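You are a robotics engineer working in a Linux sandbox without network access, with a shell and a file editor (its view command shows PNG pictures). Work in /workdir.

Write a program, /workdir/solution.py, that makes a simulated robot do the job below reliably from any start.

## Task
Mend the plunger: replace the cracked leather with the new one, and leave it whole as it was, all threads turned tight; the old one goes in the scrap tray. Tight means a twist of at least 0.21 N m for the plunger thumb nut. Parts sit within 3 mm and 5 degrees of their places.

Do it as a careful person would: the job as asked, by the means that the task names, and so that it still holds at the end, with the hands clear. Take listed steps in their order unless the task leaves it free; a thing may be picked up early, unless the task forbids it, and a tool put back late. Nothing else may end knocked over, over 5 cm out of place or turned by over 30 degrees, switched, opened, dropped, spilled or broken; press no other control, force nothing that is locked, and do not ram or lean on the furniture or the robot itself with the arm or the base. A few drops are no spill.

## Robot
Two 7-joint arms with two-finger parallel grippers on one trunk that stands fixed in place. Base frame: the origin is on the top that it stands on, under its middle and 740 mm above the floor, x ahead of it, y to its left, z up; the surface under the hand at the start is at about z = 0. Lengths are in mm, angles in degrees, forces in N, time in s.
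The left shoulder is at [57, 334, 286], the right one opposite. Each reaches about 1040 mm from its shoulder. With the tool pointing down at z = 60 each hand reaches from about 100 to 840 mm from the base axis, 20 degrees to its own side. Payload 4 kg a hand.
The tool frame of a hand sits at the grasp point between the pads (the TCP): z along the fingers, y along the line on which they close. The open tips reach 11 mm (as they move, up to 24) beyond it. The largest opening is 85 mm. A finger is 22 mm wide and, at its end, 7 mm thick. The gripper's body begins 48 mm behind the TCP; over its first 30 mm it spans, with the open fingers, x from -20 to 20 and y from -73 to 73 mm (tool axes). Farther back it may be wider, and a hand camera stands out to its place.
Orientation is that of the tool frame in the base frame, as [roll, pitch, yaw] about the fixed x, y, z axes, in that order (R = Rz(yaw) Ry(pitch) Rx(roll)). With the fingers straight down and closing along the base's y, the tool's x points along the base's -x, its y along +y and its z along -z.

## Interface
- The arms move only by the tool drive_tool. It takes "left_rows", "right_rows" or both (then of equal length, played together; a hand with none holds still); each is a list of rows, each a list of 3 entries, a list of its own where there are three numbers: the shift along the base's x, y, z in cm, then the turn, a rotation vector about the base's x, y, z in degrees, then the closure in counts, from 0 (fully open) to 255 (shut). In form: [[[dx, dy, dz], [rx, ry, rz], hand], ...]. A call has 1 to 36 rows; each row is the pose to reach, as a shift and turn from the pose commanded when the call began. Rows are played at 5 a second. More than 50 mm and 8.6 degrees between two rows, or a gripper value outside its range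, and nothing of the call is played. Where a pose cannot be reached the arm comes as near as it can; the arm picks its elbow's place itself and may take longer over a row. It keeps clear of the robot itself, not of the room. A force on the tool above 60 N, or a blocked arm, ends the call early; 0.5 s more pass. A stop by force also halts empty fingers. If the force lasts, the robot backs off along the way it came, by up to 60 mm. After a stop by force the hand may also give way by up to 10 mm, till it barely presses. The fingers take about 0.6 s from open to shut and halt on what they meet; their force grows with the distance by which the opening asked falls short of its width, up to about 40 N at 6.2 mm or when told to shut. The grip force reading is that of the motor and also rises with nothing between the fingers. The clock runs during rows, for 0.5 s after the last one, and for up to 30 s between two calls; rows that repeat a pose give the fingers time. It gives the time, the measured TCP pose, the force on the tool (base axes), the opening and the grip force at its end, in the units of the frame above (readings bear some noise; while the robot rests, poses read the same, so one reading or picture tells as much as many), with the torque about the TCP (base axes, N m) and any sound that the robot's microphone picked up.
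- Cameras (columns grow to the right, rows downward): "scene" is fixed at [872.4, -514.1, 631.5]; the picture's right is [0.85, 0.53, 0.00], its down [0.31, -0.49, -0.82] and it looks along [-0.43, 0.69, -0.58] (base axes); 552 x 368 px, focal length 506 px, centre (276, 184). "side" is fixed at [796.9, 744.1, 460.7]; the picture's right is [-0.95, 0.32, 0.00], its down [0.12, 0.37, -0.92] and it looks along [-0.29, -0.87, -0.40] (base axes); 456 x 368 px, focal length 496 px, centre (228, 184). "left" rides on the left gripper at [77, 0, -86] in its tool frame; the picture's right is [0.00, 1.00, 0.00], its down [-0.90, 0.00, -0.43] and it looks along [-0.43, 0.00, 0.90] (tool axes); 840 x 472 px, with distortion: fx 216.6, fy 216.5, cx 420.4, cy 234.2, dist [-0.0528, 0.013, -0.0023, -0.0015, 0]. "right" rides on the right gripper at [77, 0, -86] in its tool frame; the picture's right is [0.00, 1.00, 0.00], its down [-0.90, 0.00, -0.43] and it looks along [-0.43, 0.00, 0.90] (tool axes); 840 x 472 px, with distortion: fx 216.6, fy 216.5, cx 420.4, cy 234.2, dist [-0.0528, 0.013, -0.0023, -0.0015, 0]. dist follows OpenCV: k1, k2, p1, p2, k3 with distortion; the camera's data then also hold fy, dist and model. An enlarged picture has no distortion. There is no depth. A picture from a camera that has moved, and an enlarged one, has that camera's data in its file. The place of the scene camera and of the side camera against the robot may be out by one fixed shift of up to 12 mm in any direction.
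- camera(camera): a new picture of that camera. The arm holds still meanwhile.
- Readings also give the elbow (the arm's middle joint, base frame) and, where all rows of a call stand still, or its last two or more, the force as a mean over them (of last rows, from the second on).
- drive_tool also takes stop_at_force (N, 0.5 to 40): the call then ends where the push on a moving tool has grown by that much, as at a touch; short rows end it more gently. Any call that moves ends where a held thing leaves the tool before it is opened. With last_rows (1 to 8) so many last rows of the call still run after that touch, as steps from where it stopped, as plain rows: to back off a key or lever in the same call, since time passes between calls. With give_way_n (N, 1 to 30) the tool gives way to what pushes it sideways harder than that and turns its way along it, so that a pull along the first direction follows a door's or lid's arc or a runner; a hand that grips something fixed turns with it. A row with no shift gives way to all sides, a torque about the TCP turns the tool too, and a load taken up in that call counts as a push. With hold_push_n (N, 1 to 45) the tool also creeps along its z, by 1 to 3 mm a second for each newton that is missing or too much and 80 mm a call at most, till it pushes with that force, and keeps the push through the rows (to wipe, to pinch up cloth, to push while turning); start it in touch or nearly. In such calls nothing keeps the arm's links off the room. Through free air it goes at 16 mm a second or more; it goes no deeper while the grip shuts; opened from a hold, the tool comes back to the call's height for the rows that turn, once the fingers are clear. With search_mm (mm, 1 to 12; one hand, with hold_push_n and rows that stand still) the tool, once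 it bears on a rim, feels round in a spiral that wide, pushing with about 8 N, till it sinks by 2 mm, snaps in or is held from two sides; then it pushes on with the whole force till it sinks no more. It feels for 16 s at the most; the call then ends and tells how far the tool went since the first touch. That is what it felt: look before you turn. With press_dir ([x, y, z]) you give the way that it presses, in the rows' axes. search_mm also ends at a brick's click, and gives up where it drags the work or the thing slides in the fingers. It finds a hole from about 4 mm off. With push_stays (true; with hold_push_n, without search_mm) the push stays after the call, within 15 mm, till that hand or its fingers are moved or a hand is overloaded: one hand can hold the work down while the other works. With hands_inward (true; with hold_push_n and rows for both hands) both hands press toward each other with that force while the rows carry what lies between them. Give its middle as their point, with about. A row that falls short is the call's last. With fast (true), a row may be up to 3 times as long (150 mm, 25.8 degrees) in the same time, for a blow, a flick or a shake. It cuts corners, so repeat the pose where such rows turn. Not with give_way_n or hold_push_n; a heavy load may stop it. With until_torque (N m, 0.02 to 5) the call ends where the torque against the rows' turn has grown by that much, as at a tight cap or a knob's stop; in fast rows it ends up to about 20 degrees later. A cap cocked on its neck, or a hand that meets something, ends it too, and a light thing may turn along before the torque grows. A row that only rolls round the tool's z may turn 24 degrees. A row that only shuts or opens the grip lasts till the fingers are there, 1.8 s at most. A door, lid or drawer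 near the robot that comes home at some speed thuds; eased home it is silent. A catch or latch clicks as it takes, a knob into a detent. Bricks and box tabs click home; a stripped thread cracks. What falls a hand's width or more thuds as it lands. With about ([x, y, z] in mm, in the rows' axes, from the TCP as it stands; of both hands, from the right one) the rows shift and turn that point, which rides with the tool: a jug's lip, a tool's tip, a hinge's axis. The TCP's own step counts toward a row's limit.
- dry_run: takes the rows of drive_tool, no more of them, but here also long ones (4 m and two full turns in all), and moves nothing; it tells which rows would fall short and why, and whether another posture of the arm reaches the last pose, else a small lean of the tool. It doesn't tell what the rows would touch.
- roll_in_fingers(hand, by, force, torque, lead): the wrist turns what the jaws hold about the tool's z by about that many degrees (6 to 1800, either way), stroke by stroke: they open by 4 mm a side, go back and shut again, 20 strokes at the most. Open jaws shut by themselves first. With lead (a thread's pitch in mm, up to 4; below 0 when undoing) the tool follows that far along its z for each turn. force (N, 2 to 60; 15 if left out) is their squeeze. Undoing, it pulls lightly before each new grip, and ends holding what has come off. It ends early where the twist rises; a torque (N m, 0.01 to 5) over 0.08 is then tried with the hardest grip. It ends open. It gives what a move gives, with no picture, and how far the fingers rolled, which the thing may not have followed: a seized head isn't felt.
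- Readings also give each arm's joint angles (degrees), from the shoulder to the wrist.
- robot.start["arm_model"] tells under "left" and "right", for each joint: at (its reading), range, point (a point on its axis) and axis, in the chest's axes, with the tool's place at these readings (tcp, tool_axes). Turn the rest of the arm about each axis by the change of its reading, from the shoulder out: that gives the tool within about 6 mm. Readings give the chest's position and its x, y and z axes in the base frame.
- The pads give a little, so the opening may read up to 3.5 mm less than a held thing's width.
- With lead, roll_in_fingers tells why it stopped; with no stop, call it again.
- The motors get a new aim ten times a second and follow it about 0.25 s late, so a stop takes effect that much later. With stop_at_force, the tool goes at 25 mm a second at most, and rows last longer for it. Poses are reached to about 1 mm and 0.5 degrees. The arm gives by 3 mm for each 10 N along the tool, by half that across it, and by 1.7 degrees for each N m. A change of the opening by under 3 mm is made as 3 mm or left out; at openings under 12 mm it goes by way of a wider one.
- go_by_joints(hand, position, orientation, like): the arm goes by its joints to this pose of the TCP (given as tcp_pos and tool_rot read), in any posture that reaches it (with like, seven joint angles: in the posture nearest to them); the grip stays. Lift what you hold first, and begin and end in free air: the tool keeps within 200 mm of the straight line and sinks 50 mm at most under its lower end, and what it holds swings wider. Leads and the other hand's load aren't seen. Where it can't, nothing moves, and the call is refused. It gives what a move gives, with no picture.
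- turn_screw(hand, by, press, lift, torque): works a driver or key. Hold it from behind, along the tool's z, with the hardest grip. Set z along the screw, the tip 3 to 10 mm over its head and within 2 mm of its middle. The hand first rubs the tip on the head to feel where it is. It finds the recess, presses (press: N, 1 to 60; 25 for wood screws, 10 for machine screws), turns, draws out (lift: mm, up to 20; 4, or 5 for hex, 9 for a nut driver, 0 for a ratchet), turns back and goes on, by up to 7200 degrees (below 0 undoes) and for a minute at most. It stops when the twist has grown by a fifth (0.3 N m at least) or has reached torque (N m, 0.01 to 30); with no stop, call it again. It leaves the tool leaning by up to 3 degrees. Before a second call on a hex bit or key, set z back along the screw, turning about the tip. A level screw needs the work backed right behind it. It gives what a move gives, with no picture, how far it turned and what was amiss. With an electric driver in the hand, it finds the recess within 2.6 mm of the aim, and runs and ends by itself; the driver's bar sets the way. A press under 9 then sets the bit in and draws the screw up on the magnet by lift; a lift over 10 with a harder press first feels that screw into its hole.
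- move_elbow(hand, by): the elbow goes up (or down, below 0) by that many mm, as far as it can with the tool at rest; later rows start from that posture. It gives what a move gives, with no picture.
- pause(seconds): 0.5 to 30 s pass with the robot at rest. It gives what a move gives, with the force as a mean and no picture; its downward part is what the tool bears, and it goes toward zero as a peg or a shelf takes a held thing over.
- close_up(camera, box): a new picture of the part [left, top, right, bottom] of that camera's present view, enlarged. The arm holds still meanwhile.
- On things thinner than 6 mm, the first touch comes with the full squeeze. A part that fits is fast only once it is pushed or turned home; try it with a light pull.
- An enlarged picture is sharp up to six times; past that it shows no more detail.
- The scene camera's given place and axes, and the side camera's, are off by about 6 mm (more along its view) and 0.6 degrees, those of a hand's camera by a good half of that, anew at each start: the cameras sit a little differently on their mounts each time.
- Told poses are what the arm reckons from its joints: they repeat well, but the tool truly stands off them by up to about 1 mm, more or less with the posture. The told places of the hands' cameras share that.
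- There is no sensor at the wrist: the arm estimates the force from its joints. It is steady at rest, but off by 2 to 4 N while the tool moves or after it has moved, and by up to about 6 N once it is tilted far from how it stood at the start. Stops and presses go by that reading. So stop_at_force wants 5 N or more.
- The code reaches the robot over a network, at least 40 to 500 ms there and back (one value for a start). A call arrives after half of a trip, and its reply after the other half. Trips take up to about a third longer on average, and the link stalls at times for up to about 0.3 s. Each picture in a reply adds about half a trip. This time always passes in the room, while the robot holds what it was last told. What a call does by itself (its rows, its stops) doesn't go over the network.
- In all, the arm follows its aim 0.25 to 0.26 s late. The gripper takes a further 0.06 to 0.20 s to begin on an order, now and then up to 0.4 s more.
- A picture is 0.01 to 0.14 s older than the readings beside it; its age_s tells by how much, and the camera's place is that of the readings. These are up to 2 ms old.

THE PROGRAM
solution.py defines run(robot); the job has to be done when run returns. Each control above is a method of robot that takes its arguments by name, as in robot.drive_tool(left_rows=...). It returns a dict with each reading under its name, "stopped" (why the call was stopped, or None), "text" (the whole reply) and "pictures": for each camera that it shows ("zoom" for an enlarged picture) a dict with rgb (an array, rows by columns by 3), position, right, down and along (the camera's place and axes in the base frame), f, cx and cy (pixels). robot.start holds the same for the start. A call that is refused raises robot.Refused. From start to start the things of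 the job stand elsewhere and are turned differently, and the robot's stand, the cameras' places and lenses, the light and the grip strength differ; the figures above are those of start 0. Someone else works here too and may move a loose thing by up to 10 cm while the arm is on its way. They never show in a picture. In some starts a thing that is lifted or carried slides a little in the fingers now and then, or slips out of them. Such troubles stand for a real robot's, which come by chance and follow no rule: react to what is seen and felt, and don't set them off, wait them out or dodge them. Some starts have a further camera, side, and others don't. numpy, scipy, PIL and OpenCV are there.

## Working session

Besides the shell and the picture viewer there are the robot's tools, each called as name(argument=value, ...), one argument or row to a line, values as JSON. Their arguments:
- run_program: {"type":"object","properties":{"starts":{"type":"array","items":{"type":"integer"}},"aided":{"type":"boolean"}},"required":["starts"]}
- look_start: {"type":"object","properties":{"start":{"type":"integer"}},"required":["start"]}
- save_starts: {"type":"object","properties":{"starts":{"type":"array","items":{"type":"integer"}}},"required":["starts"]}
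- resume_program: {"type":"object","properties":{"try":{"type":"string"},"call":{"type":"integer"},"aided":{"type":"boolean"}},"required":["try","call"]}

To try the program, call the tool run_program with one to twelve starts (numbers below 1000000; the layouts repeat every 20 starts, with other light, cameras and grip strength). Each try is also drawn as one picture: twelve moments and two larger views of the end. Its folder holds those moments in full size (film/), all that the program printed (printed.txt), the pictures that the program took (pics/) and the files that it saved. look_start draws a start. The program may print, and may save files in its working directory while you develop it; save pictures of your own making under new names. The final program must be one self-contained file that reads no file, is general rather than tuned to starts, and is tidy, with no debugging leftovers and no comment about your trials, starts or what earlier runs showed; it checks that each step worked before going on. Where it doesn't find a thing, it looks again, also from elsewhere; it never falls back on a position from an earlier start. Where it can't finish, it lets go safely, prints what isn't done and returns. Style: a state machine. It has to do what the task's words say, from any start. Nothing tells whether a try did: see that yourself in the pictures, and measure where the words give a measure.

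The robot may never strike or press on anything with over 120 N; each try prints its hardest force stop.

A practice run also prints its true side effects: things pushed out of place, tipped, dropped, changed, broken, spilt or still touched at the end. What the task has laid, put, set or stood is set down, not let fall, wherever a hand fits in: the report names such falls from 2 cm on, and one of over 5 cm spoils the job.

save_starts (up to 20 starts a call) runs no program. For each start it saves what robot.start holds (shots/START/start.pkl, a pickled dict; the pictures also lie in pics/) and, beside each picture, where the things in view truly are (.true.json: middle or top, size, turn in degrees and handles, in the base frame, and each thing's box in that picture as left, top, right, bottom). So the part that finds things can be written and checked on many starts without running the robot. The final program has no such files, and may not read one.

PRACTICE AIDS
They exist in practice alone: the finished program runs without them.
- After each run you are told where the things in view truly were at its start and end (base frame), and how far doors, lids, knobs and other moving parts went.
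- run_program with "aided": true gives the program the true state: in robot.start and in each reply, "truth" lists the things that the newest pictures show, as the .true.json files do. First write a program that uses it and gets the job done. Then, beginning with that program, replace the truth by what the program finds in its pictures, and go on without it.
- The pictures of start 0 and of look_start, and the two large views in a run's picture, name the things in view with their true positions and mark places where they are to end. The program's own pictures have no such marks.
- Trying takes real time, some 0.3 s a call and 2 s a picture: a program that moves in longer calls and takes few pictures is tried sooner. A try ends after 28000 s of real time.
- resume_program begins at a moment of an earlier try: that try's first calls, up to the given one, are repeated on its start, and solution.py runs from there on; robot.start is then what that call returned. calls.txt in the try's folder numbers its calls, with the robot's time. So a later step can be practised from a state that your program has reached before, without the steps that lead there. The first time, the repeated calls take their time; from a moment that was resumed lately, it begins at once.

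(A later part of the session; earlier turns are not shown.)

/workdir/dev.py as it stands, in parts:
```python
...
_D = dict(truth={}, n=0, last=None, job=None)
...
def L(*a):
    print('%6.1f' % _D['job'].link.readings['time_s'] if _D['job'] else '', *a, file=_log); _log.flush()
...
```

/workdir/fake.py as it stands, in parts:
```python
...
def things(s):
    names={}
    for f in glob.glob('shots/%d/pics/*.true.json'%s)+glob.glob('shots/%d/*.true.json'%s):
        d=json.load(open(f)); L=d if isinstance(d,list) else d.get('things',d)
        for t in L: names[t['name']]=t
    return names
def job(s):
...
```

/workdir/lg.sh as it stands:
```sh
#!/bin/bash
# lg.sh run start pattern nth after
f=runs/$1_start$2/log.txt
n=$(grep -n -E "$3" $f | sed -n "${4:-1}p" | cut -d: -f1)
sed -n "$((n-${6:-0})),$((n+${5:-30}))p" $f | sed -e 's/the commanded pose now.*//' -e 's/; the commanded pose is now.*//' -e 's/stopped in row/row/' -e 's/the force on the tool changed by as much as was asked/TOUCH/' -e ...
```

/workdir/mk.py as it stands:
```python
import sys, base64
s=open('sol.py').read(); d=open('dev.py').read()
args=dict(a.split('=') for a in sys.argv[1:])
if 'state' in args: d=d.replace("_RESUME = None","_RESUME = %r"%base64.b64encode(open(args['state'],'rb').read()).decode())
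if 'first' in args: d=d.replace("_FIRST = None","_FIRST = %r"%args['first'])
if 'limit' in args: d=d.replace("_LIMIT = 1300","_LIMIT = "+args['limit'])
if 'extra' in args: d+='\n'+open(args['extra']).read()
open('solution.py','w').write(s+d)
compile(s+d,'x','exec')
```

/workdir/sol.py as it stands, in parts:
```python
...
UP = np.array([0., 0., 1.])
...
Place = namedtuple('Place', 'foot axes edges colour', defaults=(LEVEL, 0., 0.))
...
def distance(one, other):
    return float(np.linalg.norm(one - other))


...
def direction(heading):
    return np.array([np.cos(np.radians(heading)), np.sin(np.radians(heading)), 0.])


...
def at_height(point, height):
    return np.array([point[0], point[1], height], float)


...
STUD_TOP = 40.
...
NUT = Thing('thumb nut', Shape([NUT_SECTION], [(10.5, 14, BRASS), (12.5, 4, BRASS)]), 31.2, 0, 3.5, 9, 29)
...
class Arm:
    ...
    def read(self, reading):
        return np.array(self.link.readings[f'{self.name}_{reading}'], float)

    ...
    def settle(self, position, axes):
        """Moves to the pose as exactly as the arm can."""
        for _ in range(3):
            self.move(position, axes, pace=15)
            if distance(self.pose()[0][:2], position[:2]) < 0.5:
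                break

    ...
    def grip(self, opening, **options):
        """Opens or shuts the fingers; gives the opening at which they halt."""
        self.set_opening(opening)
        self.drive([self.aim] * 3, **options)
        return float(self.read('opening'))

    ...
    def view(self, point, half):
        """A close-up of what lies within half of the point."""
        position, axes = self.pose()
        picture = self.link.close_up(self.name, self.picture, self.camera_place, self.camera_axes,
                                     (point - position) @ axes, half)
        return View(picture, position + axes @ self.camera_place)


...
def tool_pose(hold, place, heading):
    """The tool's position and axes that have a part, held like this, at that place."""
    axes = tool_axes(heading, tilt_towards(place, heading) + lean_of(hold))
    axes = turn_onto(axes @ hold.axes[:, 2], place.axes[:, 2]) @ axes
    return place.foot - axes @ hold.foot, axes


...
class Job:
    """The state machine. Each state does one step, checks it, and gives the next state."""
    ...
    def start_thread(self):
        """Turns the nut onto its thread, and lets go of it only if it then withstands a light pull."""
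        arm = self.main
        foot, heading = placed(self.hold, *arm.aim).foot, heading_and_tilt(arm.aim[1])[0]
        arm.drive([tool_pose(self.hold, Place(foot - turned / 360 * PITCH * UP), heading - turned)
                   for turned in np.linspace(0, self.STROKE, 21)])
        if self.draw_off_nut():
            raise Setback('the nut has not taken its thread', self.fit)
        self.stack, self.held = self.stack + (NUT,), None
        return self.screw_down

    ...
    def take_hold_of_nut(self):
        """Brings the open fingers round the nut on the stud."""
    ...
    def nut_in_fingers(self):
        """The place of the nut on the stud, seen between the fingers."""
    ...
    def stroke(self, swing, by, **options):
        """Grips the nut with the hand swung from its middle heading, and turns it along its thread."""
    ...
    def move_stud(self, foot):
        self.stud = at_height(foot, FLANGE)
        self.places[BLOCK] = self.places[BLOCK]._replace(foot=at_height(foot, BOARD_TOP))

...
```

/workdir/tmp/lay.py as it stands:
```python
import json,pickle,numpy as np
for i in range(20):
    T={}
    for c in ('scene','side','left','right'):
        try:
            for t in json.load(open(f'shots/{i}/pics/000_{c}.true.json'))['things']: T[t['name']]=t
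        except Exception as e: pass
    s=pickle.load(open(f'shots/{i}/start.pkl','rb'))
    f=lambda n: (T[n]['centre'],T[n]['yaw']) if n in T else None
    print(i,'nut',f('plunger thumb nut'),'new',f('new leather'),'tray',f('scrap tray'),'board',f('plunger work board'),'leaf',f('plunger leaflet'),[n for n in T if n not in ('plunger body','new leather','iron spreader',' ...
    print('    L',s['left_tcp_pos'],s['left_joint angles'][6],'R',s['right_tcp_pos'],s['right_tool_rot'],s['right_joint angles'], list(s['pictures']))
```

run_program(
  starts=[100,101,104,106,109,110,112,113,114,116,117,118],
  aided=true,
)

```text
start 100: the program ran to its end; ended at 712 s after 210 calls; force stops 0; side effects: none; picture: runs/021_start100/film.png
truly, at the start (base frame, mm): plunger body middle [547.0, 37.0, 53.0], turned 47.0 degrees; new leather middle [517.0, -135.0, 18.0], turned -40.0 degrees; iron spreader middle [543.0, 32.0, 74.0], turned 47.0 degrees; plunger thumb nut middle [543.0, 32.0, 94.0], turned 47.0 degrees; cracked leather middle [543.0, 32.0, 66.0], turned 47.0 degrees; scrap top [485.0, 225.0, 13.0], turned 92.0 degrees; scrap tray middle [485.0, 225.0, 23.0], turned 92.0 degrees; plunger work board middle [522.0, 61.0, 5.0], turned 92.0 degrees; plunger leaflet middle [234.0, -28.0, 133.0], turned 93.0 degrees
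truly, at the end (base frame, mm): plunger body middle [547.0, 37.0, 53.0], turned 47.0 degrees; new leather middle [543.0, 32.0, 66.0], turned -42.0 degrees; iron spreader middle [543.0, 33.0, 74.0], turned 96.0 degrees; plunger thumb nut middle [543.0, 32.0, 94.0], turned -128.0 degrees; cracked leather middle [486.0, 225.0, 22.0], turned 58.0 degrees; scrap top [485.0, 225.0, 13.0], turned 92.0 degrees; scrap tray middle [485.0, 225.0, 23.0], turned 92.0 degrees
The plunger is mended: new leather in, nut tight, cracked leather in the scrap tray.

start 101: the program ran to its end; ended at 728 s after 209 calls; force stops 0; side effects: none; picture: runs/021_start101/film.png
truly, at the start (base frame, mm): plunger body middle [555.0, 44.0, 53.0], turned 75.0 degrees; new leather middle [469.0, -180.0, 14.0], turned -157.0 degrees; iron spreader middle [553.0, 38.0, 74.0], turned 75.0 degrees; plunger thumb nut middle [553.0, 38.0, 94.0], turned 75.0 degrees; cracked leather middle [553.0, 38.0, 66.0], turned 75.0 degrees; scrap top [498.0, 233.0, 13.0], turned 89.0 degrees; plunger leaflet middle [208.0, 58.0, 133.0], turned 94.0 degrees; plunger work board middle [526.0, 68.0, 5.0], turned 89.0 degrees; scrap tray middle [498.0, 233.0, 23.0], turned 89.0 degrees
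truly, at the end (base frame, mm): plunger body middle [554.0, 44.0, 53.0], turned 75.0 degrees; new leather middle [553.0, 38.0, 66.0], turned -97.0 degrees; iron spreader middle [553.0, 37.0, 74.0], turned -7.0 degrees; plunger thumb nut middle [553.0, 38.0, 94.0], turned 159.0 degrees; cracked leather middle [498.0, 233.0, 22.0], turned 55.0 degrees; scrap top [498.0, 233.0, 13.0], turned 89.0 degrees; scrap tray middle [498.0, 233.0, 23.0], turned 89.0 degrees
The plunger is mended: new leather in, nut tight, cracked leather in the scrap tray.

start 104: the program ran to its end; ended at 735 s after 230 calls; force stops 0; side effects: none; picture: runs/021_start104/film.png
truly, at the start (base frame, mm): plunger body middle [429.0, 49.0, 53.0], turned 128.0 degrees; new leather middle [468.0, -190.0, 18.0], turned 75.0 degrees; iron spreader middle [433.0, 44.0, 74.0], turned 128.0 degrees; plunger thumb nut middle [433.0, 44.0, 94.0], turned 128.0 degrees; cracked leather middle [433.0, 44.0, 66.0], turned 128.0 degrees; scrap top [397.0, 190.0, 13.0], turned 93.0 degrees; scrap tray middle [397.0, 190.0, 23.0], turned 93.0 degrees; plunger work board middle [437.0, 27.0, 5.0], turned 93.0 degrees; plunger leaflet middle [186.0, -6.0, 133.0], turned 92.0 degrees
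truly, at the end (base frame, mm): plunger body middle [430.0, 49.0, 53.0], turned 128.0 degrees; new leather middle [434.0, 44.0, 66.0], turned 85.0 degrees; iron spreader middle [434.0, 44.0, 74.0], turned -130.0 degrees; plunger thumb nut middle [434.0, 44.0, 94.0], turned 133.0 degrees; cracked leather middle [398.0, 189.0, 22.0], turned 123.0 degrees; scrap top [397.0, 190.0, 13.0], turned 93.0 degrees; scrap tray middle [397.0, 190.0, 23.0], turned 93.0 degrees
The plunger is mended: new leather in, nut tight, cracked leather in the scrap tray.

start 106: the program ran to its end; ended at 704 s after 211 calls; force stops 0; side effects: none; picture: runs/021_start106/film.png
truly, at the start (base frame, mm): plunger body middle [504.0, 1.0, 53.0], turned 114.0 degrees; new leather middle [504.0, -219.0, 15.0], turned -55.0 degrees; iron spreader middle [507.0, -5.0, 74.0], turned 114.0 degrees; plunger thumb nut middle [507.0, -5.0, 94.0], turned 114.0 degrees; cracked leather middle [507.0, -5.0, 66.0], turned 114.0 degrees; scrap top [469.0, 184.0, 13.0], turned 91.0 degrees; scrap tray middle [469.0, 184.0, 23.0], turned 91.0 degrees; plunger leaflet middle [203.0, 23.0, 133.0], turned 94.0 degrees; plunger work board middle [501.0, 20.0, 5.0], turned 91.0 degrees
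truly, at the end (base frame, mm): plunger body middle [504.0, 2.0, 53.0], turned 114.0 degrees; new leather middle [507.0, -4.0, 66.0], turned -106.0 degrees; iron spreader middle [507.0, -4.0, 74.0], turned 173.0 degrees; plunger thumb nut middle [507.0, -4.0, 94.0], turned 173.0 degrees; cracked leather middle [469.0, 185.0, 22.0], turned 125.0 degrees; scrap top [469.0, 185.0, 13.0], turned 91.0 degrees; scrap tray middle [469.0, 185.0, 23.0], turned 91.0 degrees
The plunger is mended: new leather in, nut tight, cracked leather in the scrap tray.

start 109: the program ran to its end; ended at 703 s after 219 calls; force stops 0; side effects: none; picture: runs/021_start109/film.png
truly, at the start (base frame, mm): plunger body middle [533.0, 38.0, 53.0], turned 113.0 degrees; new leather middle [557.0, -164.0, 16.0], turned -23.0 degrees; iron spreader middle [536.0, 32.0, 74.0], turned 113.0 degrees; plunger thumb nut middle [536.0, 32.0, 94.0], turned 113.0 degrees; cracked leather middle [536.0, 32.0, 66.0], turned 113.0 degrees; scrap top [471.0, 227.0, 13.0], turned 100.0 degrees; scrap tray middle [471.0, 227.0, 23.0], turned 100.0 degrees; plunger leaflet middle [212.0, 13.0, 133.0], turned 96.0 degrees; plunger work board middle [529.0, 69.0, 5.0], turned 100.0 degrees
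truly, at the end (base frame, mm): plunger body middle [533.0, 38.0, 53.0], turned 113.0 degrees; new leather middle [536.0, 32.0, 66.0], turned -90.0 degrees; iron spreader middle [536.0, 32.0, 74.0], turned 123.0 degrees; plunger thumb nut middle [536.0, 32.0, 94.0], turned 99.0 degrees; cracked leather middle [471.0, 227.0, 22.0], turned 124.0 degrees; scrap top [471.0, 227.0, 13.0], turned 100.0 degrees; scrap tray middle [471.0, 227.0, 23.0], turned 100.0 degrees
The plunger is mended: new leather in, nut tight, cracked leather in the scrap tray.

start 110: the program ran to its end; ended at 695 s after 212 calls; force stops 0; side effects: none; picture: runs/021_start110/film.png
truly, at the start (base frame, mm): plunger body middle [448.0, 9.0, 53.0], turned 42.0 degrees; new leather middle [380.0, -143.0, 18.0], turned -171.0 degrees; iron spreader middle [443.0, 5.0, 74.0], turned 42.0 degrees; plunger thumb nut middle [443.0, 5.0, 94.0], turned 42.0 degrees; cracked leather middle [443.0, 5.0, 66.0], turned 42.0 degrees; scrap top [535.0, 154.0, 13.0], turned 53.0 degrees; scrap tray middle [535.0, 154.0, 23.0], turned 53.0 degrees; plunger leaflet middle [224.0, 172.0, 133.0], turned 40.0 degrees; plunger work board middle [459.0, 5.0, 5.0], turned 53.0 degrees
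truly, at the end (base frame, mm): plunger body middle [448.0, 10.0, 53.0], turned 42.0 degrees; new leather middle [444.0, 5.0, 66.0], turned -162.0 degrees; iron spreader middle [444.0, 5.0, 74.0], turned 119.0 degrees; plunger thumb nut middle [443.0, 5.0, 94.0], turned 36.0 degrees; cracked leather middle [535.0, 155.0, 22.0], turned 11.0 degrees; scrap top [535.0, 154.0, 13.0], turned 53.0 degrees; plunger leaflet middle [224.0, 172.0, 133.0], turned 40.0 degrees; scrap tray middle [535.0, 154.0, 23.0], turned 53.0 degrees
The plunger is mended: new leather in, nut tight, cracked leather in the scrap tray.

start 112: the program ran to its end; ended at 702 s after 234 calls; force stops 0; side effects: none; picture: runs/021_start112/film.png
truly, at the start (base frame, mm): plunger body middle [559.0, -99.0, 53.0], turned 87.0 degrees; new leather middle [386.0, -193.0, 18.0], turned 85.0 degrees; iron spreader middle [559.0, -105.0, 74.0], turned 87.0 degrees; plunger thumb nut middle [559.0, -105.0, 94.0], turned 87.0 degrees; cracked leather middle [559.0, -105.0, 66.0], turned 87.0 degrees; scrap top [411.0, -8.0, 13.0], turned -12.0 degrees; plunger work board middle [522.0, 5.0, 5.0], turned 81.0 degrees; scrap tray middle [411.0, -8.0, 23.0], turned -12.0 degrees; plunger leaflet middle [196.0, 22.0, 133.0], turned 88.0 degrees
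truly, at the end (base frame, mm): plunger body middle [559.0, -99.0, 53.0], turned 87.0 degrees; new leather middle [559.0, -105.0, 66.0], turned 84.0 degrees; iron spreader middle [559.0, -105.0, 74.0], turned 126.0 degrees; plunger thumb nut middle [559.0, -105.0, 94.0], turned 156.0 degrees; cracked leather middle [412.0, -8.0, 22.0], turned 86.0 degrees; scrap top [411.0, -8.0, 13.0], turned -12.0 degrees
The plunger is mended: new leather in, nut tight, cracked leather in the scrap tray.

start 113: the program ran to its end; ended at 725 s after 213 calls; force stops 0; side effects: none; picture: runs/021_start113/film.png
truly, at the start (base frame, mm): plunger body middle [585.0, 100.0, 53.0], turned 88.0 degrees; new leather middle [472.0, -134.0, 18.0], turned -105.0 degrees; iron spreader middle [585.0, 93.0, 74.0], turned 88.0 degrees; plunger thumb nut middle [585.0, 93.0, 94.0], turned 88.0 degrees; cracked leather middle [585.0, 93.0, 66.0], turned 88.0 degrees; scrap top [455.0, 82.0, 13.0], turned -114.0 degrees; plunger leaflet middle [241.0, 19.0, 133.0], turned 93.0 degrees; scrap tray middle [455.0, 82.0, 23.0], turned -114.0 degrees; plunger work board middle [528.0, 75.0, 5.0], turned 88.0 degrees
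truly, at the end (base frame, mm): plunger body middle [585.0, 100.0, 53.0], turned 87.0 degrees; new leather middle [585.0, 93.0, 66.0], turned -85.0 degrees; iron spreader middle [585.0, 93.0, 74.0], turned 2.0 degrees; plunger thumb nut middle [585.0, 93.0, 94.0], turned 168.0 degrees; cracked leather middle [455.0, 82.0, 22.0], turned 37.0 degrees; scrap top [455.0, 82.0, 13.0], turned -114.0 degrees
The plunger is mended: new leather in, nut tight, cracked leather in the scrap tray.

start 114: the program ran to its end; ended at 766 s after 215 calls; force stops 0; side effects: none; picture: runs/021_start114/film.png
truly, at the start (base frame, mm): plunger body middle [622.0, -166.0, 53.0], turned 26.0 degrees; new leather middle [457.0, -87.0, 18.0], turned -127.0 degrees; iron spreader middle [616.0, -169.0, 74.0], turned 26.0 degrees; plunger thumb nut middle [616.0, -169.0, 94.0], turned 26.0 degrees; cracked leather middle [616.0, -169.0, 66.0], turned 26.0 degrees; scrap top [805.0, -138.0, 13.0], turned -1.0 degrees; plunger leaflet middle [693.0, 149.0, 133.0], turned 15.0 degrees; plunger work board middle [640.0, -166.0, 5.0], turned -1.0 degrees
truly, at the end (base frame, mm): plunger body middle [622.0, -166.0, 53.0], turned 26.0 degrees; new leather middle [617.0, -169.0, 66.0], turned -139.0 degrees; iron spreader middle [616.0, -168.0, 74.0], turned 111.0 degrees; plunger thumb nut middle [616.0, -169.0, 94.0], turned 138.0 degrees; cracked leather middle [805.0, -138.0, 22.0], turned 50.0 degrees; scrap top [805.0, -138.0, 13.0], turned -1.0 degrees
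The plunger is mended: new leather in, nut tight, cracked leather in the scrap tray.

start 116: the program ran to its end; ended at 729 s after 237 calls; force stops 0; side effects: none; picture: runs/021_start116/film.png
truly, at the start (base frame, mm): plunger body middle [694.0, -160.0, 53.0], turned -11.0 degrees; new leather middle [521.0, -194.0, 18.0], turned -152.0 degrees; iron spreader middle [688.0, -159.0, 74.0], turned -11.0 degrees; plunger thumb nut middle [688.0, -159.0, 94.0], turned -11.0 degrees; cracked leather middle [688.0, -159.0, 66.0], turned -11.0 degrees; scrap top [832.0, -115.0, 13.0], turned 5.0 degrees; plunger leaflet middle [721.0, 151.0, 133.0], turned 0.0 degrees; plunger work board middle [670.0, -160.0, 5.0], turned 5.0 degrees
truly, at the end (base frame, mm): plunger body middle [694.0, -160.0, 53.0], turned -11.0 degrees; new leather middle [689.0, -159.0, 66.0], turned -152.0 degrees; iron spreader middle [688.0, -158.0, 74.0], turned 77.0 degrees; plunger thumb nut middle [688.0, -159.0, 94.0], turned 56.0 degrees; cracked leather middle [831.0, -115.0, 22.0], turned 21.0 degrees; scrap top [832.0, -115.0, 13.0], turned 5.0 degrees
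The plunger is mended: new leather in, nut tight, cracked leather in the scrap tray.

start 117: the program ran to its end; ended at 744 s after 228 calls; force stops 0; side effects: none; picture: runs/021_start117/film.png
truly, at the start (base frame, mm): plunger body middle [578.0, -43.0, 53.0], turned 92.0 degrees; new leather middle [500.0, -192.0, 18.0], turned -61.0 degrees; iron spreader middle [579.0, -50.0, 74.0], turned 92.0 degrees; plunger thumb nut middle [579.0, -50.0, 94.0], turned 92.0 degrees; cracked leather middle [579.0, -50.0, 66.0], turned 92.0 degrees; scrap top [563.0, 88.0, 13.0], turned -88.0 degrees; scrap tray middle [563.0, 88.0, 23.0], turned -88.0 degrees; plunger leaflet middle [217.0, 7.0, 133.0], turned 108.0 degrees; plunger work board middle [517.0, 27.0, 5.0], turned 91.0 degrees
truly, at the end (base frame, mm): plunger body middle [578.0, -44.0, 53.0], turned 92.0 degrees; new leather middle [579.0, -50.0, 66.0], turned -47.0 degrees; iron spreader middle [579.0, -50.0, 74.0], turned 170.0 degrees; plunger thumb nut middle [579.0, -50.0, 94.0], turned 106.0 degrees; cracked leather middle [564.0, 88.0, 22.0], turned 111.0 degrees; scrap top [563.0, 88.0, 13.0], turned -88.0 degrees
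Setback in "park": stopped in row 4 (right hand): the held thing left the tool; the commanded pose is now the measured one
The plunger is mended: new leather in, nut tight, cracked leather in the scrap tray.

start 118: the program ran to its end; ended at 731 s after 241 calls; force stops 0; side effects: none; picture: runs/021_start118/film.png
truly, at the start (base frame, mm): plunger body middle [605.0, 116.0, 53.0], turned 83.0 degrees; new leather middle [496.0, -154.0, 14.0], turned 18.0 degrees; iron spreader middle [604.0, 109.0, 74.0], turned 83.0 degrees; plunger thumb nut middle [604.0, 109.0, 94.0], turned 83.0 degrees; cracked leather middle [604.0, 109.0, 66.0], turned 83.0 degrees; scrap top [485.0, 67.0, 13.0], turned 83.0 degrees; plunger leaflet middle [246.0, -30.0, 133.0], turned 93.0 degrees; scrap tray middle [485.0, 67.0, 23.0], turned 83.0 degrees; plunger work board middle [548.0, 88.0, 5.0], turned 83.0 degrees
truly, at the end (base frame, mm): plunger body middle [605.0, 116.0, 53.0], turned 83.0 degrees; new leather middle [605.0, 109.0, 66.0], turned 77.0 degrees; iron spreader middle [605.0, 110.0, 74.0], turned 45.0 degrees; plunger thumb nut middle [605.0, 110.0, 94.0], turned 123.0 degrees; cracked leather middle [486.0, 67.0, 22.0], turned 54.0 degrees; scrap top [485.0, 67.0, 13.0], turned 83.0 degrees
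The plunger is mended: new leather in, nut tight, cracked leather in the scrap tray.
```

```bash
cd /workdir; for s in 100 101 104 106 109 110 112 113 114 116 117 118; do f=runs/021_start$s/log.txt; echo "$s setb $(grep -c SETBACK $f) short $(grep -oP 'short \K.*' $f | tr '\n' ' ') aim $(grep -oP "aim .*\['\K[^']*" $f | tr '\n' ' ') leaf $(grep -oP 'find leaflet.* e\K\S+' $f | tr '\n' ' ') Tz $(grep -oP 'Tz \K\S+' $f | sort -g | sed -n '1p;$p' | tr '\n' ' ')"; done; W=230 ./lg.sh 021 100 "STATE fit" 3 32; W=230 ./lg.sh 021 117 SETBACK 1 26 3
```

```text
100 setb 0 short -0.3 -0.0 -0.3  aim 0:0.73/0.50 0:0.79/0.50 0:0.93/0.50  leaf rr rr rr rr  Tz -0.16 0.53 
101 setb 0 short -1.7 -0.5 -0.4  aim 0:0.96/0.50 0:0.87/0.50 0:0.85/0.50  leaf rr rr rr rr  Tz -0.22 0.48 
104 setb 0 short -0.0 -0.2 -0.4  aim 0:0.83/0.50 0:0.93/0.50 0:0.93/0.50  leaf rr rr rr rr  Tz -0.56 0.29 
106 setb 0 short -2.1 -0.4 -0.3  aim 0:0.89/0.50 0:0.87/0.50 0:0.96/0.50  leaf rr rr rr rr  Tz -0.3 0.26 
109 setb 0 short 0.6 -0.2 -0.1  aim 0:0.93/0.50 0:0.90/0.50 0:0.96/0.50  leaf rr rr rr rr  Tz -0.48 0.28 
110 setb 0 short -0.9 -0.6 -0.2  aim 0:0.91/0.50 0:0.90/0.50 0:0.91/0.50  leaf rr rr rr rr  Tz -0.13 0.55 
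112 setb 0 short -1.4 0.1 -0.3  aim 0:0.93/0.50 0:0.84/0.50 0:0.96/0.50  leaf rr rr rr rr  Tz -0.26 0.59 
113 setb 0 short -0.4 -0.1 -0.7  aim 0:0.88/0.50 0:0.85/0.50 0:0.86/0.50  leaf rr rr rr rr  Tz -0.32 0.26 
114 setb 0 short -1.3 0.1 -0.1  aim 0:0.93/0.50 0:0.92/0.50 0:0.84/0.50  leaf rr rr rr rr  Tz -0.26 0.51 
116 setb 0 short -1.3 -0.4 -0.0  aim 0:0.93/0.50 0:0.94/0.50 0:0.96/0.50  leaf rr rr rr rr  Tz -0.24 0.54 
117 setb 1 short -0.6 -0.2 -0.5  aim 0:0.89/0.50 0:0.81/0.50 0:0.95/0.50  leaf rr rr rr rr  Tz -0.15 0.37 
118 setb 0 short -0.5 0.0 -0.3  aim 0:0.89/0.50 0:0.79/0.50 0:0.85/0.50  leaf rr rr rr rr  Tz -0.39 0.45 
 481.4 STATE fit call 171 ['new leather','spreader'] thumb nut
 483.6     #172 driv r [460.8,99.6,138.8] [180,-0,10] F [2.8,0.6,-0.3] Tz -0.06 o 30.4 g 36.6 j [47,45,0,68,0,65,-36]  
 487.3     #173 driv r [552.1,9.9,138.1] [-180,0,110] F [0.8,1.3,1.4] Tz 0.07 o 30.4 g 36.8 j [23,49,-23,65,19,69,62]  
 488.9     #175 driv r [543,31.5,130.5] [180,0,110] F [1.8,0.6,2.4] Tz 0.0 o 30.4 g 37.1 j [26,50,-23,64,19,68,60]  
 489.9     #176 driv r [543.3,32.3,131.3] [180,0,110] F [2.2,3.6,1.1] Tz 0.1 o 30.4 g 37.0 j [26,50,-23,64,19,68,60]  
 489.9   v177 hold thumb nut lifted [-0.4,-0.1,27.3] lean 0.0 moved [0,0,0] e0.52 err [0.1,-0.6,-0] 0
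 489.9   aim [543,31.7,58] ['0:0.93/0.50']
 492.6     #178 driv r [543,32,123.5] [180,0,110] F [1.7,1.3,3.9] Tz 0.08 o 30.4 g 36.7 j [26,51,-23,64,19,67,60] row 8 (right hand): TOUCH; 
 492.6   short -0.3
 492.6 STATE start_thread call 178 ['new leather','spreader'] thumb nut
 497.5     #179 driv r [543.3,31.5,122.9] [180,0,-35] F [0.7,0.5,2.2] Tz 0.12 o 30.4 g 36.6 j [42,49,11,65,-9,66,-66]  
 499.0     #180 driv r [543.3,31.5,122.9] [180,0,-35] F [2.7,2.1,-6.5] Tz 0.1 o 30.4 g 36.4 j [42,49,11,65,-9,66,-66]  
 500.2     #181 driv r [543.3,31.5,122.9] [180,0,-35] F [0.3,0.6,-2.1] Tz 0.11 o 30.4 g 36.8 j [42,49,11,65,-9,66,-66]  
 501.7     #182 driv r [543.2,31.6,123.7] [180,0,-35] F [0.9,2.5,1] Tz 0.07 o 44.8 g 0.1 j [42,48,11,65,-9,66,-66]  
 501.7 STATE screw_down call 182 ['new leather','spreader','thumb nut'] None
 501.7   v183 find thumb nut [542.8,32,95.1] axis [0,0,1] e0.61 c1.00 err [-0.2,0,-0.9] 0
 503.1     #184 driv r [543.1,31.4,122.5] [180,0,-35] F [2.4,2.4,3.8] Tz 0.08 o 44.8 g 0.0 j [42,49,11,65,-9,66,-66]  
 565.8     #185 roll r [542.5,31.8,118.9] [-179,-1,-146] F [1.9,1.4,2.3] Tz 0.02 o 45.5 g 0.0 j [53,52,35,65,-28,70,-165]  ['fingers rolled: 830.0','strokes: 6']
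 565.8   v186 find thumb nut [543.2,32,91.6] axis [0,-0,1] e0.61 c1.00 err [0.2,-0,-0.4] 0
 567.2     #187 driv r [543,31.5,118.6] [180,0,-146] F [1.1,0.3,2.4] Tz 0.08 o 45.5 g 0.0 j [53,52,35,67,-29,69,-164]  
 626.9     #188 roll r [542.3,31.8,115.4] [-179,0,-146] F [0.7,-0.3,1.7] Tz 0.11 o 45.5 g 0.0 j [53,52,35,67,-28,68,-164]  ['fingers rolled: 720.0','strokes: 5']
 626.9   v189 find thumb nut [543.4,32.2,88.2] axis [0,-0,1] e0.58 c1.00 err [0.4,0.2,-0.8] 0
 628.4     #190 driv r [544,31.7,115.5] [180,-0,-146] F [1.1,-0.1,3.7] Tz 0.2 o 45.5 g 0.0 j [52,52,35,66,-29,69,-164]  
 629.4     #191 driv r [544,31.7,115.6] [180,-0,-146] F [1,-0.1,3.8] Tz 0.21 o 45.5 g 0.1 j [52,52,35,66,-29,69,-164]  
 630.5     #192 driv r [543,31.2,115.4] [-180,0,-146] F [2.3,1.5,1.3] Tz 0.06 o 45.5 g 0.1 j [53,52,35,67,-29,69,-164]  
 684.0     #193 roll r [542.9,31.8,113.9] [180,-0,-46] F [1.6,1,1.1] Tz 0.16 o 45.5 g 0.0 j [42,49,11,66,-9,65,-76] the twist at the wrist rose to the torque asked for ['fingers rolled: 475.0','strokes: 5']
 684.0   v194 find thumb nut [542.6,32.3,86.5] axis [-0,0,1] e0.59 c1.00 err [-0.4,0.3,-0.5] 0
 685.6     #195 driv r [543,31.8,113.9] [180,-0,-46] F [1.5,1,1.1] Tz 0.16 o 45.5 g 0.0 j [42,49,11,66,-9,65,-76]  
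 689.6     #196 driv r [543.4,31.6,113] [180,0,67] F [1.5,0.4,2.9] Tz 0.18 o 45.5 g 0.1 j [29,50,-15,65,13,65,22]  
 689.6   v197 find thumb nut [542.7,31.5,86.9] axis [0,-0,1] e0.63 c1.00 err [-0.3,-0.5,-0.1] 0
 691.0     #198 driv r [543.4,31.9,114.1] [180,0,67] F [3.3,-0.1,1.4] Tz 0.19 o 45.5 g 0.0 j [29,50,-15,65,13,65,21]  
 692.7     #199 driv r [542.9,32.1,114.2] [180,0,67] F [4.1,0.2,2.1] Tz 0.13 o 31.1 g 36.3 j [29,50,-15,65,13,65,22]  
 693.7     #200 driv r [542.9,32.1,114.1] [180,0,60] F [0.4,1.9,0.8] Tz 0.42 o 31.1 g 36.3 j [30,50,-13,65,11,65,15]  
 297.5     #56 driv r [577.9,-50.1,137.4] [-180,0,67] F [0.4,-0.8,-1.8] Tz -0.03 o 30.4 g 32.3 j [21,47,-13,67,10,66,31]  
 299.5     #57 driv r [458.4,-41.5,137.8] [180,0,40] F [1.3,-0.7,-0.6] Tz 0.04 o 30.4 g 32.7 j [31,35,-7,91,5,54,0]  
 301.0     #58 driv r [458.4,-40.4,70.7] [-180,0,40] F [0.7,-0.6,0] Tz 0.17 o 0.0 g 14.6 j [31,41,-6,94,6,44,-1] row 4 (right hand): the held thing left the tool
 301.0   SETBACK park row 4 (right hand): the held thing left the tool
 301.0 STATE recover call 58 ['cracked leather','spreader'] thumb nut
 302.7     #59 driv r [458.4,-40.3,70.7] [-180,0,40] F [0.6,-0.5,0] Tz 0.14 o 40.0 g 0.2 j [31,41,-6,94,6,44,-1]  
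 304.5     #60 driv r [458,-40.2,135] [-180,0,40] F [0.6,-0.9,-1.2] Tz 0.09 o 40.0 g 0.0 j [31,35,-7,91,5,53,0]  
 306.2     #61 driv r [578.5,-50.3,138.9] [180,0,28] F [-1.1,-0.5,0.1] Tz 0.02 o 40.0 g 0.1 j [26,46,-4,68,3,65,-1]  
 306.2   stack ['cracked leather','spreader'] [578.3,-50.5,58] ['2:0.82/0.99','3:0.63/0.87','3:0.64/0.83','3:0.63/0.82','3:0.63/0.82','3:0.62/0.82'] cam [79.9,-0.7,-88.7]
 306.2 STATE fetch call 62 ['cracked leather','spreader'] None
 310.4     #63 driv r [393.1,-87.3,240.1] [180,-0,36] F [1.3,-0.1,-0.3] Tz 0.09 o 40.0 g 0.1 j [29,18,-8,97,3,64,-2]  
 310.4   v064 odd thumb nut [(0.52,[458,-42,9]),(0.23,[489,-169,9]),(0.21,[473,-189,9]),(0.27,[557,20,9])] true [458,-39,16] 0
 313.8     #65 driv r [458.6,-41.9,134.7] [-180,0,40] F [-0.3,-0.2,-0.1] Tz -0.01 o 44.9 g 0.1 j [30,35,-8,91,5,53,0]  
 315.1     #66 driv r [458,-41.6,90.2] [-180,0,40] F [0.4,-0.6,1.7] Tz 0.06 o 44.9 g 0.0 j [30,39,-7,94,6,47,-1]  
 315.1   v067 loose thumb nut [458.1,-39.8,8.9] tilt 0 e0.59 c1.00 err [0.1,-0.8,-0.1] 0
 319.1     #68 driv r [458.2,-39.4,90.7] [-180,0,40] F [0.6,-1.1,0.4] Tz 0.02 o 44.9 g 0.1 j [31,39,-7,93,6,47,-1]  
 319.1   v069 loose thumb nut [458,-39.4,9] tilt 0 e0.59 c1.00 err [-0,-0.4,-0] 0
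 319.1 STATE pull_spreader call 69 ['cracked leather','spreader'] None
 323.2     #70 driv r [458.4,-39.8,135.1] [-180,0,40] F [0.5,-1.1,-1.6] Tz -0.13 o 44.9 g 0.0 j [30,35,-8,91,5,54,0]  
 324.9     #71 driv r [578.6,-51.2,139.4] [180,0,28] F [0,-0.5,0.2] Tz -0.07 o 44.9 g 0.0 j [26,46,-4,68,3,65,-2]  
 324.9   stack ['cracked leather','spreader'] [578.5,-50.9,58] ['2:0.81/0.98','1:0.60/0.76','0:0.33/0.14'] cam [79.9,-0.7,-88.7]
 330.1     #73 driv r [579.3,-54.1,147.4] [180,20,-80] F [-0.3,-1.1,0] Tz 0.21 o 38.0 g 0.1 j [23,43,10,75,-31,62,-80]  
 331.2     #74 driv r [579.3,-54,147.4] [-180,20,-80] F [-0.4,-1.2,0] Tz 0.2 o 38.0 g 0.0 j [23,43,10,75,-30,62,-80]  
 332.5     #75 driv r [578.5,-54.2,131.6] [-180,20,-80] F [-0.3,-0.3,0.1] Tz 0.12 o 38.0 g 0.1 j [23,44,10,77,-31,60,-79]  
 333.6     #76 driv r [578.6,-54.2,131.7] [-180,20,-80] F [-0.3,-0.3,0.1] Tz 0.13 o 38.0 g 0.0 j [23,44,10,77,-31,60,-79]  
 334.8     #77 driv r [579,-53.9,132.3] [-180,20,-80] F [-0.8,-0.5,-0.7] Tz 0.04 o 38.0 g 0.0 j [23,44,10,77,-31,60,-79]  
 337.3     #78 driv r [579.2,-54.3,101.8] [-180,20,-80] F [0.6,-0.9,0.7] Tz 0.09 o 38.0 g 0.0 j [22,46,9,78,-32,57,-77]  
 338.8     #79 driv r [579.3,-54.3,101.9] [-180,20,-80] F [1,-1,0.6] Tz 0.12 o 23.7 g 33.4 j [22,46,9,78,-32,57,-77]  
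 343.5     #80 driv l [561.9,42.3,325.5] [180,50,100] F [-0.6,0.3,1.4] Tz 0.05 o 75.2 g 0.0 j [-19,31,-40,90,-34,47,-93]  
 345.6     #81 driv l [566.8,12.4,139.7] [-180,50,100] F [0.8,1.5,1.3] Tz 0.03 o 75.2 g 0.0 j [-16,52,-43,99,-37,22,-75]  
```

```bash
cd /workdir; for s in 100 101 104 106 109 110 112 113 114 116 117 118; do f=runs/021_start$s/log.txt; n=$(grep -n "STATE inspect" $f | head -1 | cut -d: -f1); m=$(grep -n " roll " $f | tail -1 | cut -d: -f1); echo "$s: $(sed -n "${m},${n}p" $f | grep -E 'driv' | awk '{for(i=1;i<=NF;i++){if($i=="Tz")t=$(i+1); if($i=="g")g=$(i+1)}; printf "%s%s ", t, (g>10?"*":"")}')"; done; grep -h -i -E "sound|crack|thud|click|heard" runs/021_start*/log.txt | grep -v "cracked leather" | sed 's/.*\] *\[/[/' | sort | uniq -c | head
```

```text
100: 0.16 0.18 0.19 0.13* 0.42* 0.03 0.03 0.02 
101: 0.02 0.04 0.1 0.03* 0.37* -0.03 -0.04 -0.15 
104: -0.35 -0.39 -0.38 -0.34* 0.05* -0.23 -0.21* -0.1* -0.23 -0.23* 0.09* -0.17 -0.18* 0.11* -0.19 -0.2* -0.07* -0.29 -0.26* -0.14* -0.29 -0.3* 0.29* -0.39 -0.39 -0.4 
106: -0.25 -0.06 -0.07 -0.13 -0.04 0.21* 0.26* -0.15 -0.15 -0.23 
109: -0.06 -0.06 -0.05 -0.02* 0.16* -0.05 -0.03* 0.25* -0.09 -0.09 -0.36 
110: 0.1 0.1 0.06 0.21* 0.2* 0.09 0.08* 0.24* 0.01 -0.01* 0.55* 0.23 0.22 0.06 
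112: 0.14 0.06 0.06 0.14 0.15 0.17* 0.39* 0.1 0.11* 0.42* 0.16 0.16* 0.08* 0.01 0.01* 0.4* 0.15 0.14* 0.59* 0.18 0.18 0.06 
113: -0.01 -0.04 -0.05 0.07* 0.26* -0.08 -0.07 -0.21 
114: 0.13 0.29 0.27 0.24* 0.51* 0.24 0.23* 0.5* 0.17 0.17 0.01 
116: -0.18 -0.19 -0.1 -0.11* 0.15* -0.13 -0.13* -0.02* -0.11 -0.11* 0.04* -0.12 -0.12* 0.11* -0.13 -0.13* 0.23* -0.12 -0.11 -0.1 
117: 0.01 0.04 0.06 0.08 0.09 0.07* 0.22* -0.04 -0.03* 0.06* -0.04 -0.05* 0.09* -0.01 -0.01* 0.37* 0.0 -0.01 -0.03 
118: 0.25 -0.08 -0.09 0.08* 0.28* 0.01 0.02* 0.4* 0.1 0.11* 0.4* 0.09 0.27* 0.26* 0.01 0.0* 0.34* 0.14 0.15* 0.0* 0.03 0.1* 0.45* 0.08 0.08 -0.09 
```

View /workdir/runs/021_start117/film.png

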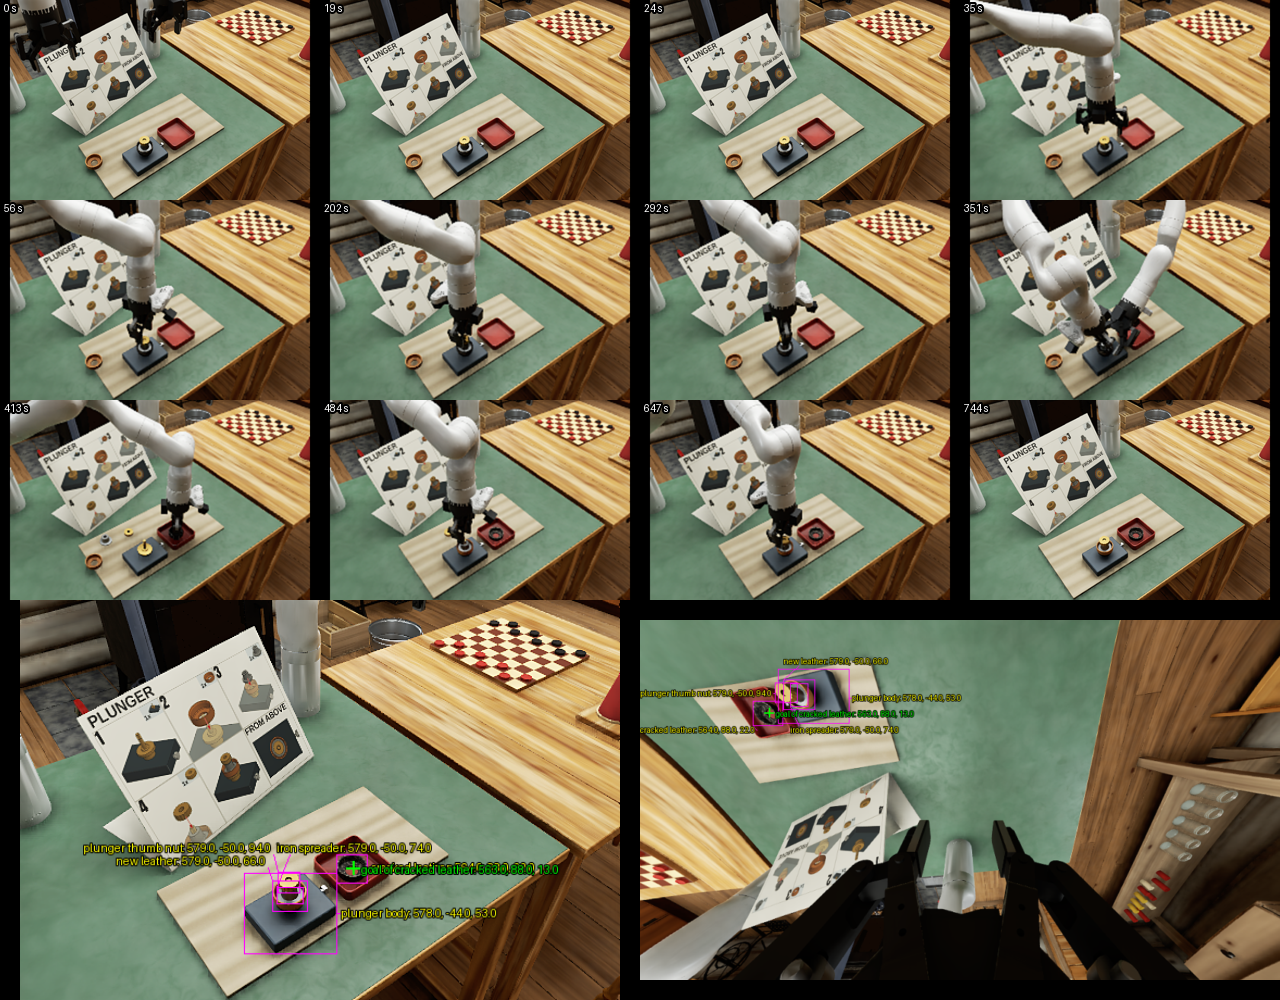

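```bash
cd /workdir; grep -h -E "odd|loose new" runs/021_start*/log.txt | awk '{print}' | cut -c1-130 | grep -E "odd" ; python3 - <<'E'
s=open('sol.py').read()
a='''        arm = self.main
        foot = at_height(self.stud, self.nut_in_fingers().foot[2])
        arm.settle('''
b='''        arm, seen = self.main, self.nut_in_fingers().foot
        if distance(seen[:2], self.stud[:2]) > 1.3:
            self.move_stud(seen)
        foot = at_height(self.stud, seen[2])
        arm.settle('''
assert s.count(a)==1
open('sol.py','w').write(s.replace(a,b))
import fake
B={k:[round(x) for x in fake.things(k)['plunger work board']['centre'][:2]] for k in range(20)}
open('lay.py','w').write('''_BOARDS = %r
def _layout(job):
    c = np.array([t for t in job.link.robot.start['truth'] if t['name'] == 'plunger work board'][0]['centre'][:2])
    return min(_BOARDS, key=lambda k: distance(np.array(_BOARDS[k]), c))
'''%B); print(B)
E
cat lay.py > x2.py; cat >> x2.py <<'E'
_aim = Job.aim_at_stud
_once = set()
def _aim2(self, heading):
    _aim(self, heading); k = _layout(self)
    size = {2: 1.5, 3: 2.5, 5: 3.5, 7: 2.0, 8: 3.0, 11: 2.5, 15: 1.2, 19: 4.5}.get(k, 0)
    if size and self.held not in _once:
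        _once.add(self.held)
        self.stud = self.stud + size * direction(47 * k + 100 * len(_once)); L('OFFSET', self.held.name, size)
        self.main.settle(*tool_pose(self.hold, Place(self.stud + (STUD_TOP + 6) * UP), heading))
Job.aim_at_stud = _aim2
_ov = Job.overviews
def _ov2(self):
    if _layout(self) in (0, 10, 14, 13):
        f = self.fixed_cameras; self.fixed_cameras = []
        g = _ov(self); first = next(g); self.fixed_cameras = f
        yield first; yield from g
    else: yield from _ov(self)
Job.overviews = _ov2
def _yaw(self):
    self.main.view(self.stud + 38 * UP, 40); return _D['truth']['plunger thumb nut']['yaw']
_stroke = Job.stroke
def _stroke2(self, swing, by, **o):
    if by < 0: y0 = _yaw(self)
    _stroke(self, swing, by, **o)
    if by < 0:
        t = self.main.read('ft_torque')[2]; L('TW', y0, _yaw(self), 'body', _D['truth']['plunger body']['yaw'], 'loaded', t)
Job.stroke = _stroke2
_insp = Job.inspect
@_ft.wraps(_insp)
def _insp2(self):
    arm = self.main; self.take_hold_of_nut(); L('EXTRA')
    if _layout(self) % 2:
        for count in range(12):
            self.stroke(45 - 7.4 * count, -7.4); loaded = arm.read('ft_torque')[2]; arm.grip(NUT.width + 9)
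            L('TWIST %.2f' % (loaded - arm.read('ft_torque')[2]), _yaw(self))
    for count in range(12):
        self.stroke(-45 + 7.4 * count, 7.4); loaded = arm.read('ft_torque')[2]; arm.grip(NUT.width + 9)
        L('UNDO %.2f' % (loaded - arm.read('ft_torque')[2]), _yaw(self))
Job.inspect = _insp2
E
python3 mk.py limit=1500 extra=x2.py
```

```text
 402.2   v117 odd new leather [(0.48, [484.0, -111.0, 9.0]), (0.23, [487.0, -87.0, 9.0]), (0.07, [463.0, -93.0, 9.0]), (0.05, [465
 413.3   v118 odd new leather [(0.44, [531.0, -112.0, 9.0]), (0.36, [540.0, -88.0, 9.0]), (0.07, [508.0, -91.0, 9.0]), (0.05, [556
 310.4   v064 odd thumb nut [(0.52, [458.0, -42.0, 9.0]), (0.23, [489.0, -169.0, 9.0]), (0.21, [473.0, -189.0, 9.0]), (0.27, [557.
{0: [522, 61], 1: [526, 68], 2: [474, 12], 3: [517, 1], 4: [437, 27], 5: [518, -4], 6: [501, 20], 7: [514, 57], 8: [516, -12], 9: [529, 69], 10: [459, 5], 11: [528, 54], 12: [522, 5], 13: [528, 75], 14: [640, -166], 15: [481, 42], 16: [670, -161], 17: [517, 27], 18: [548, 88], 19: [465, -66]}
```

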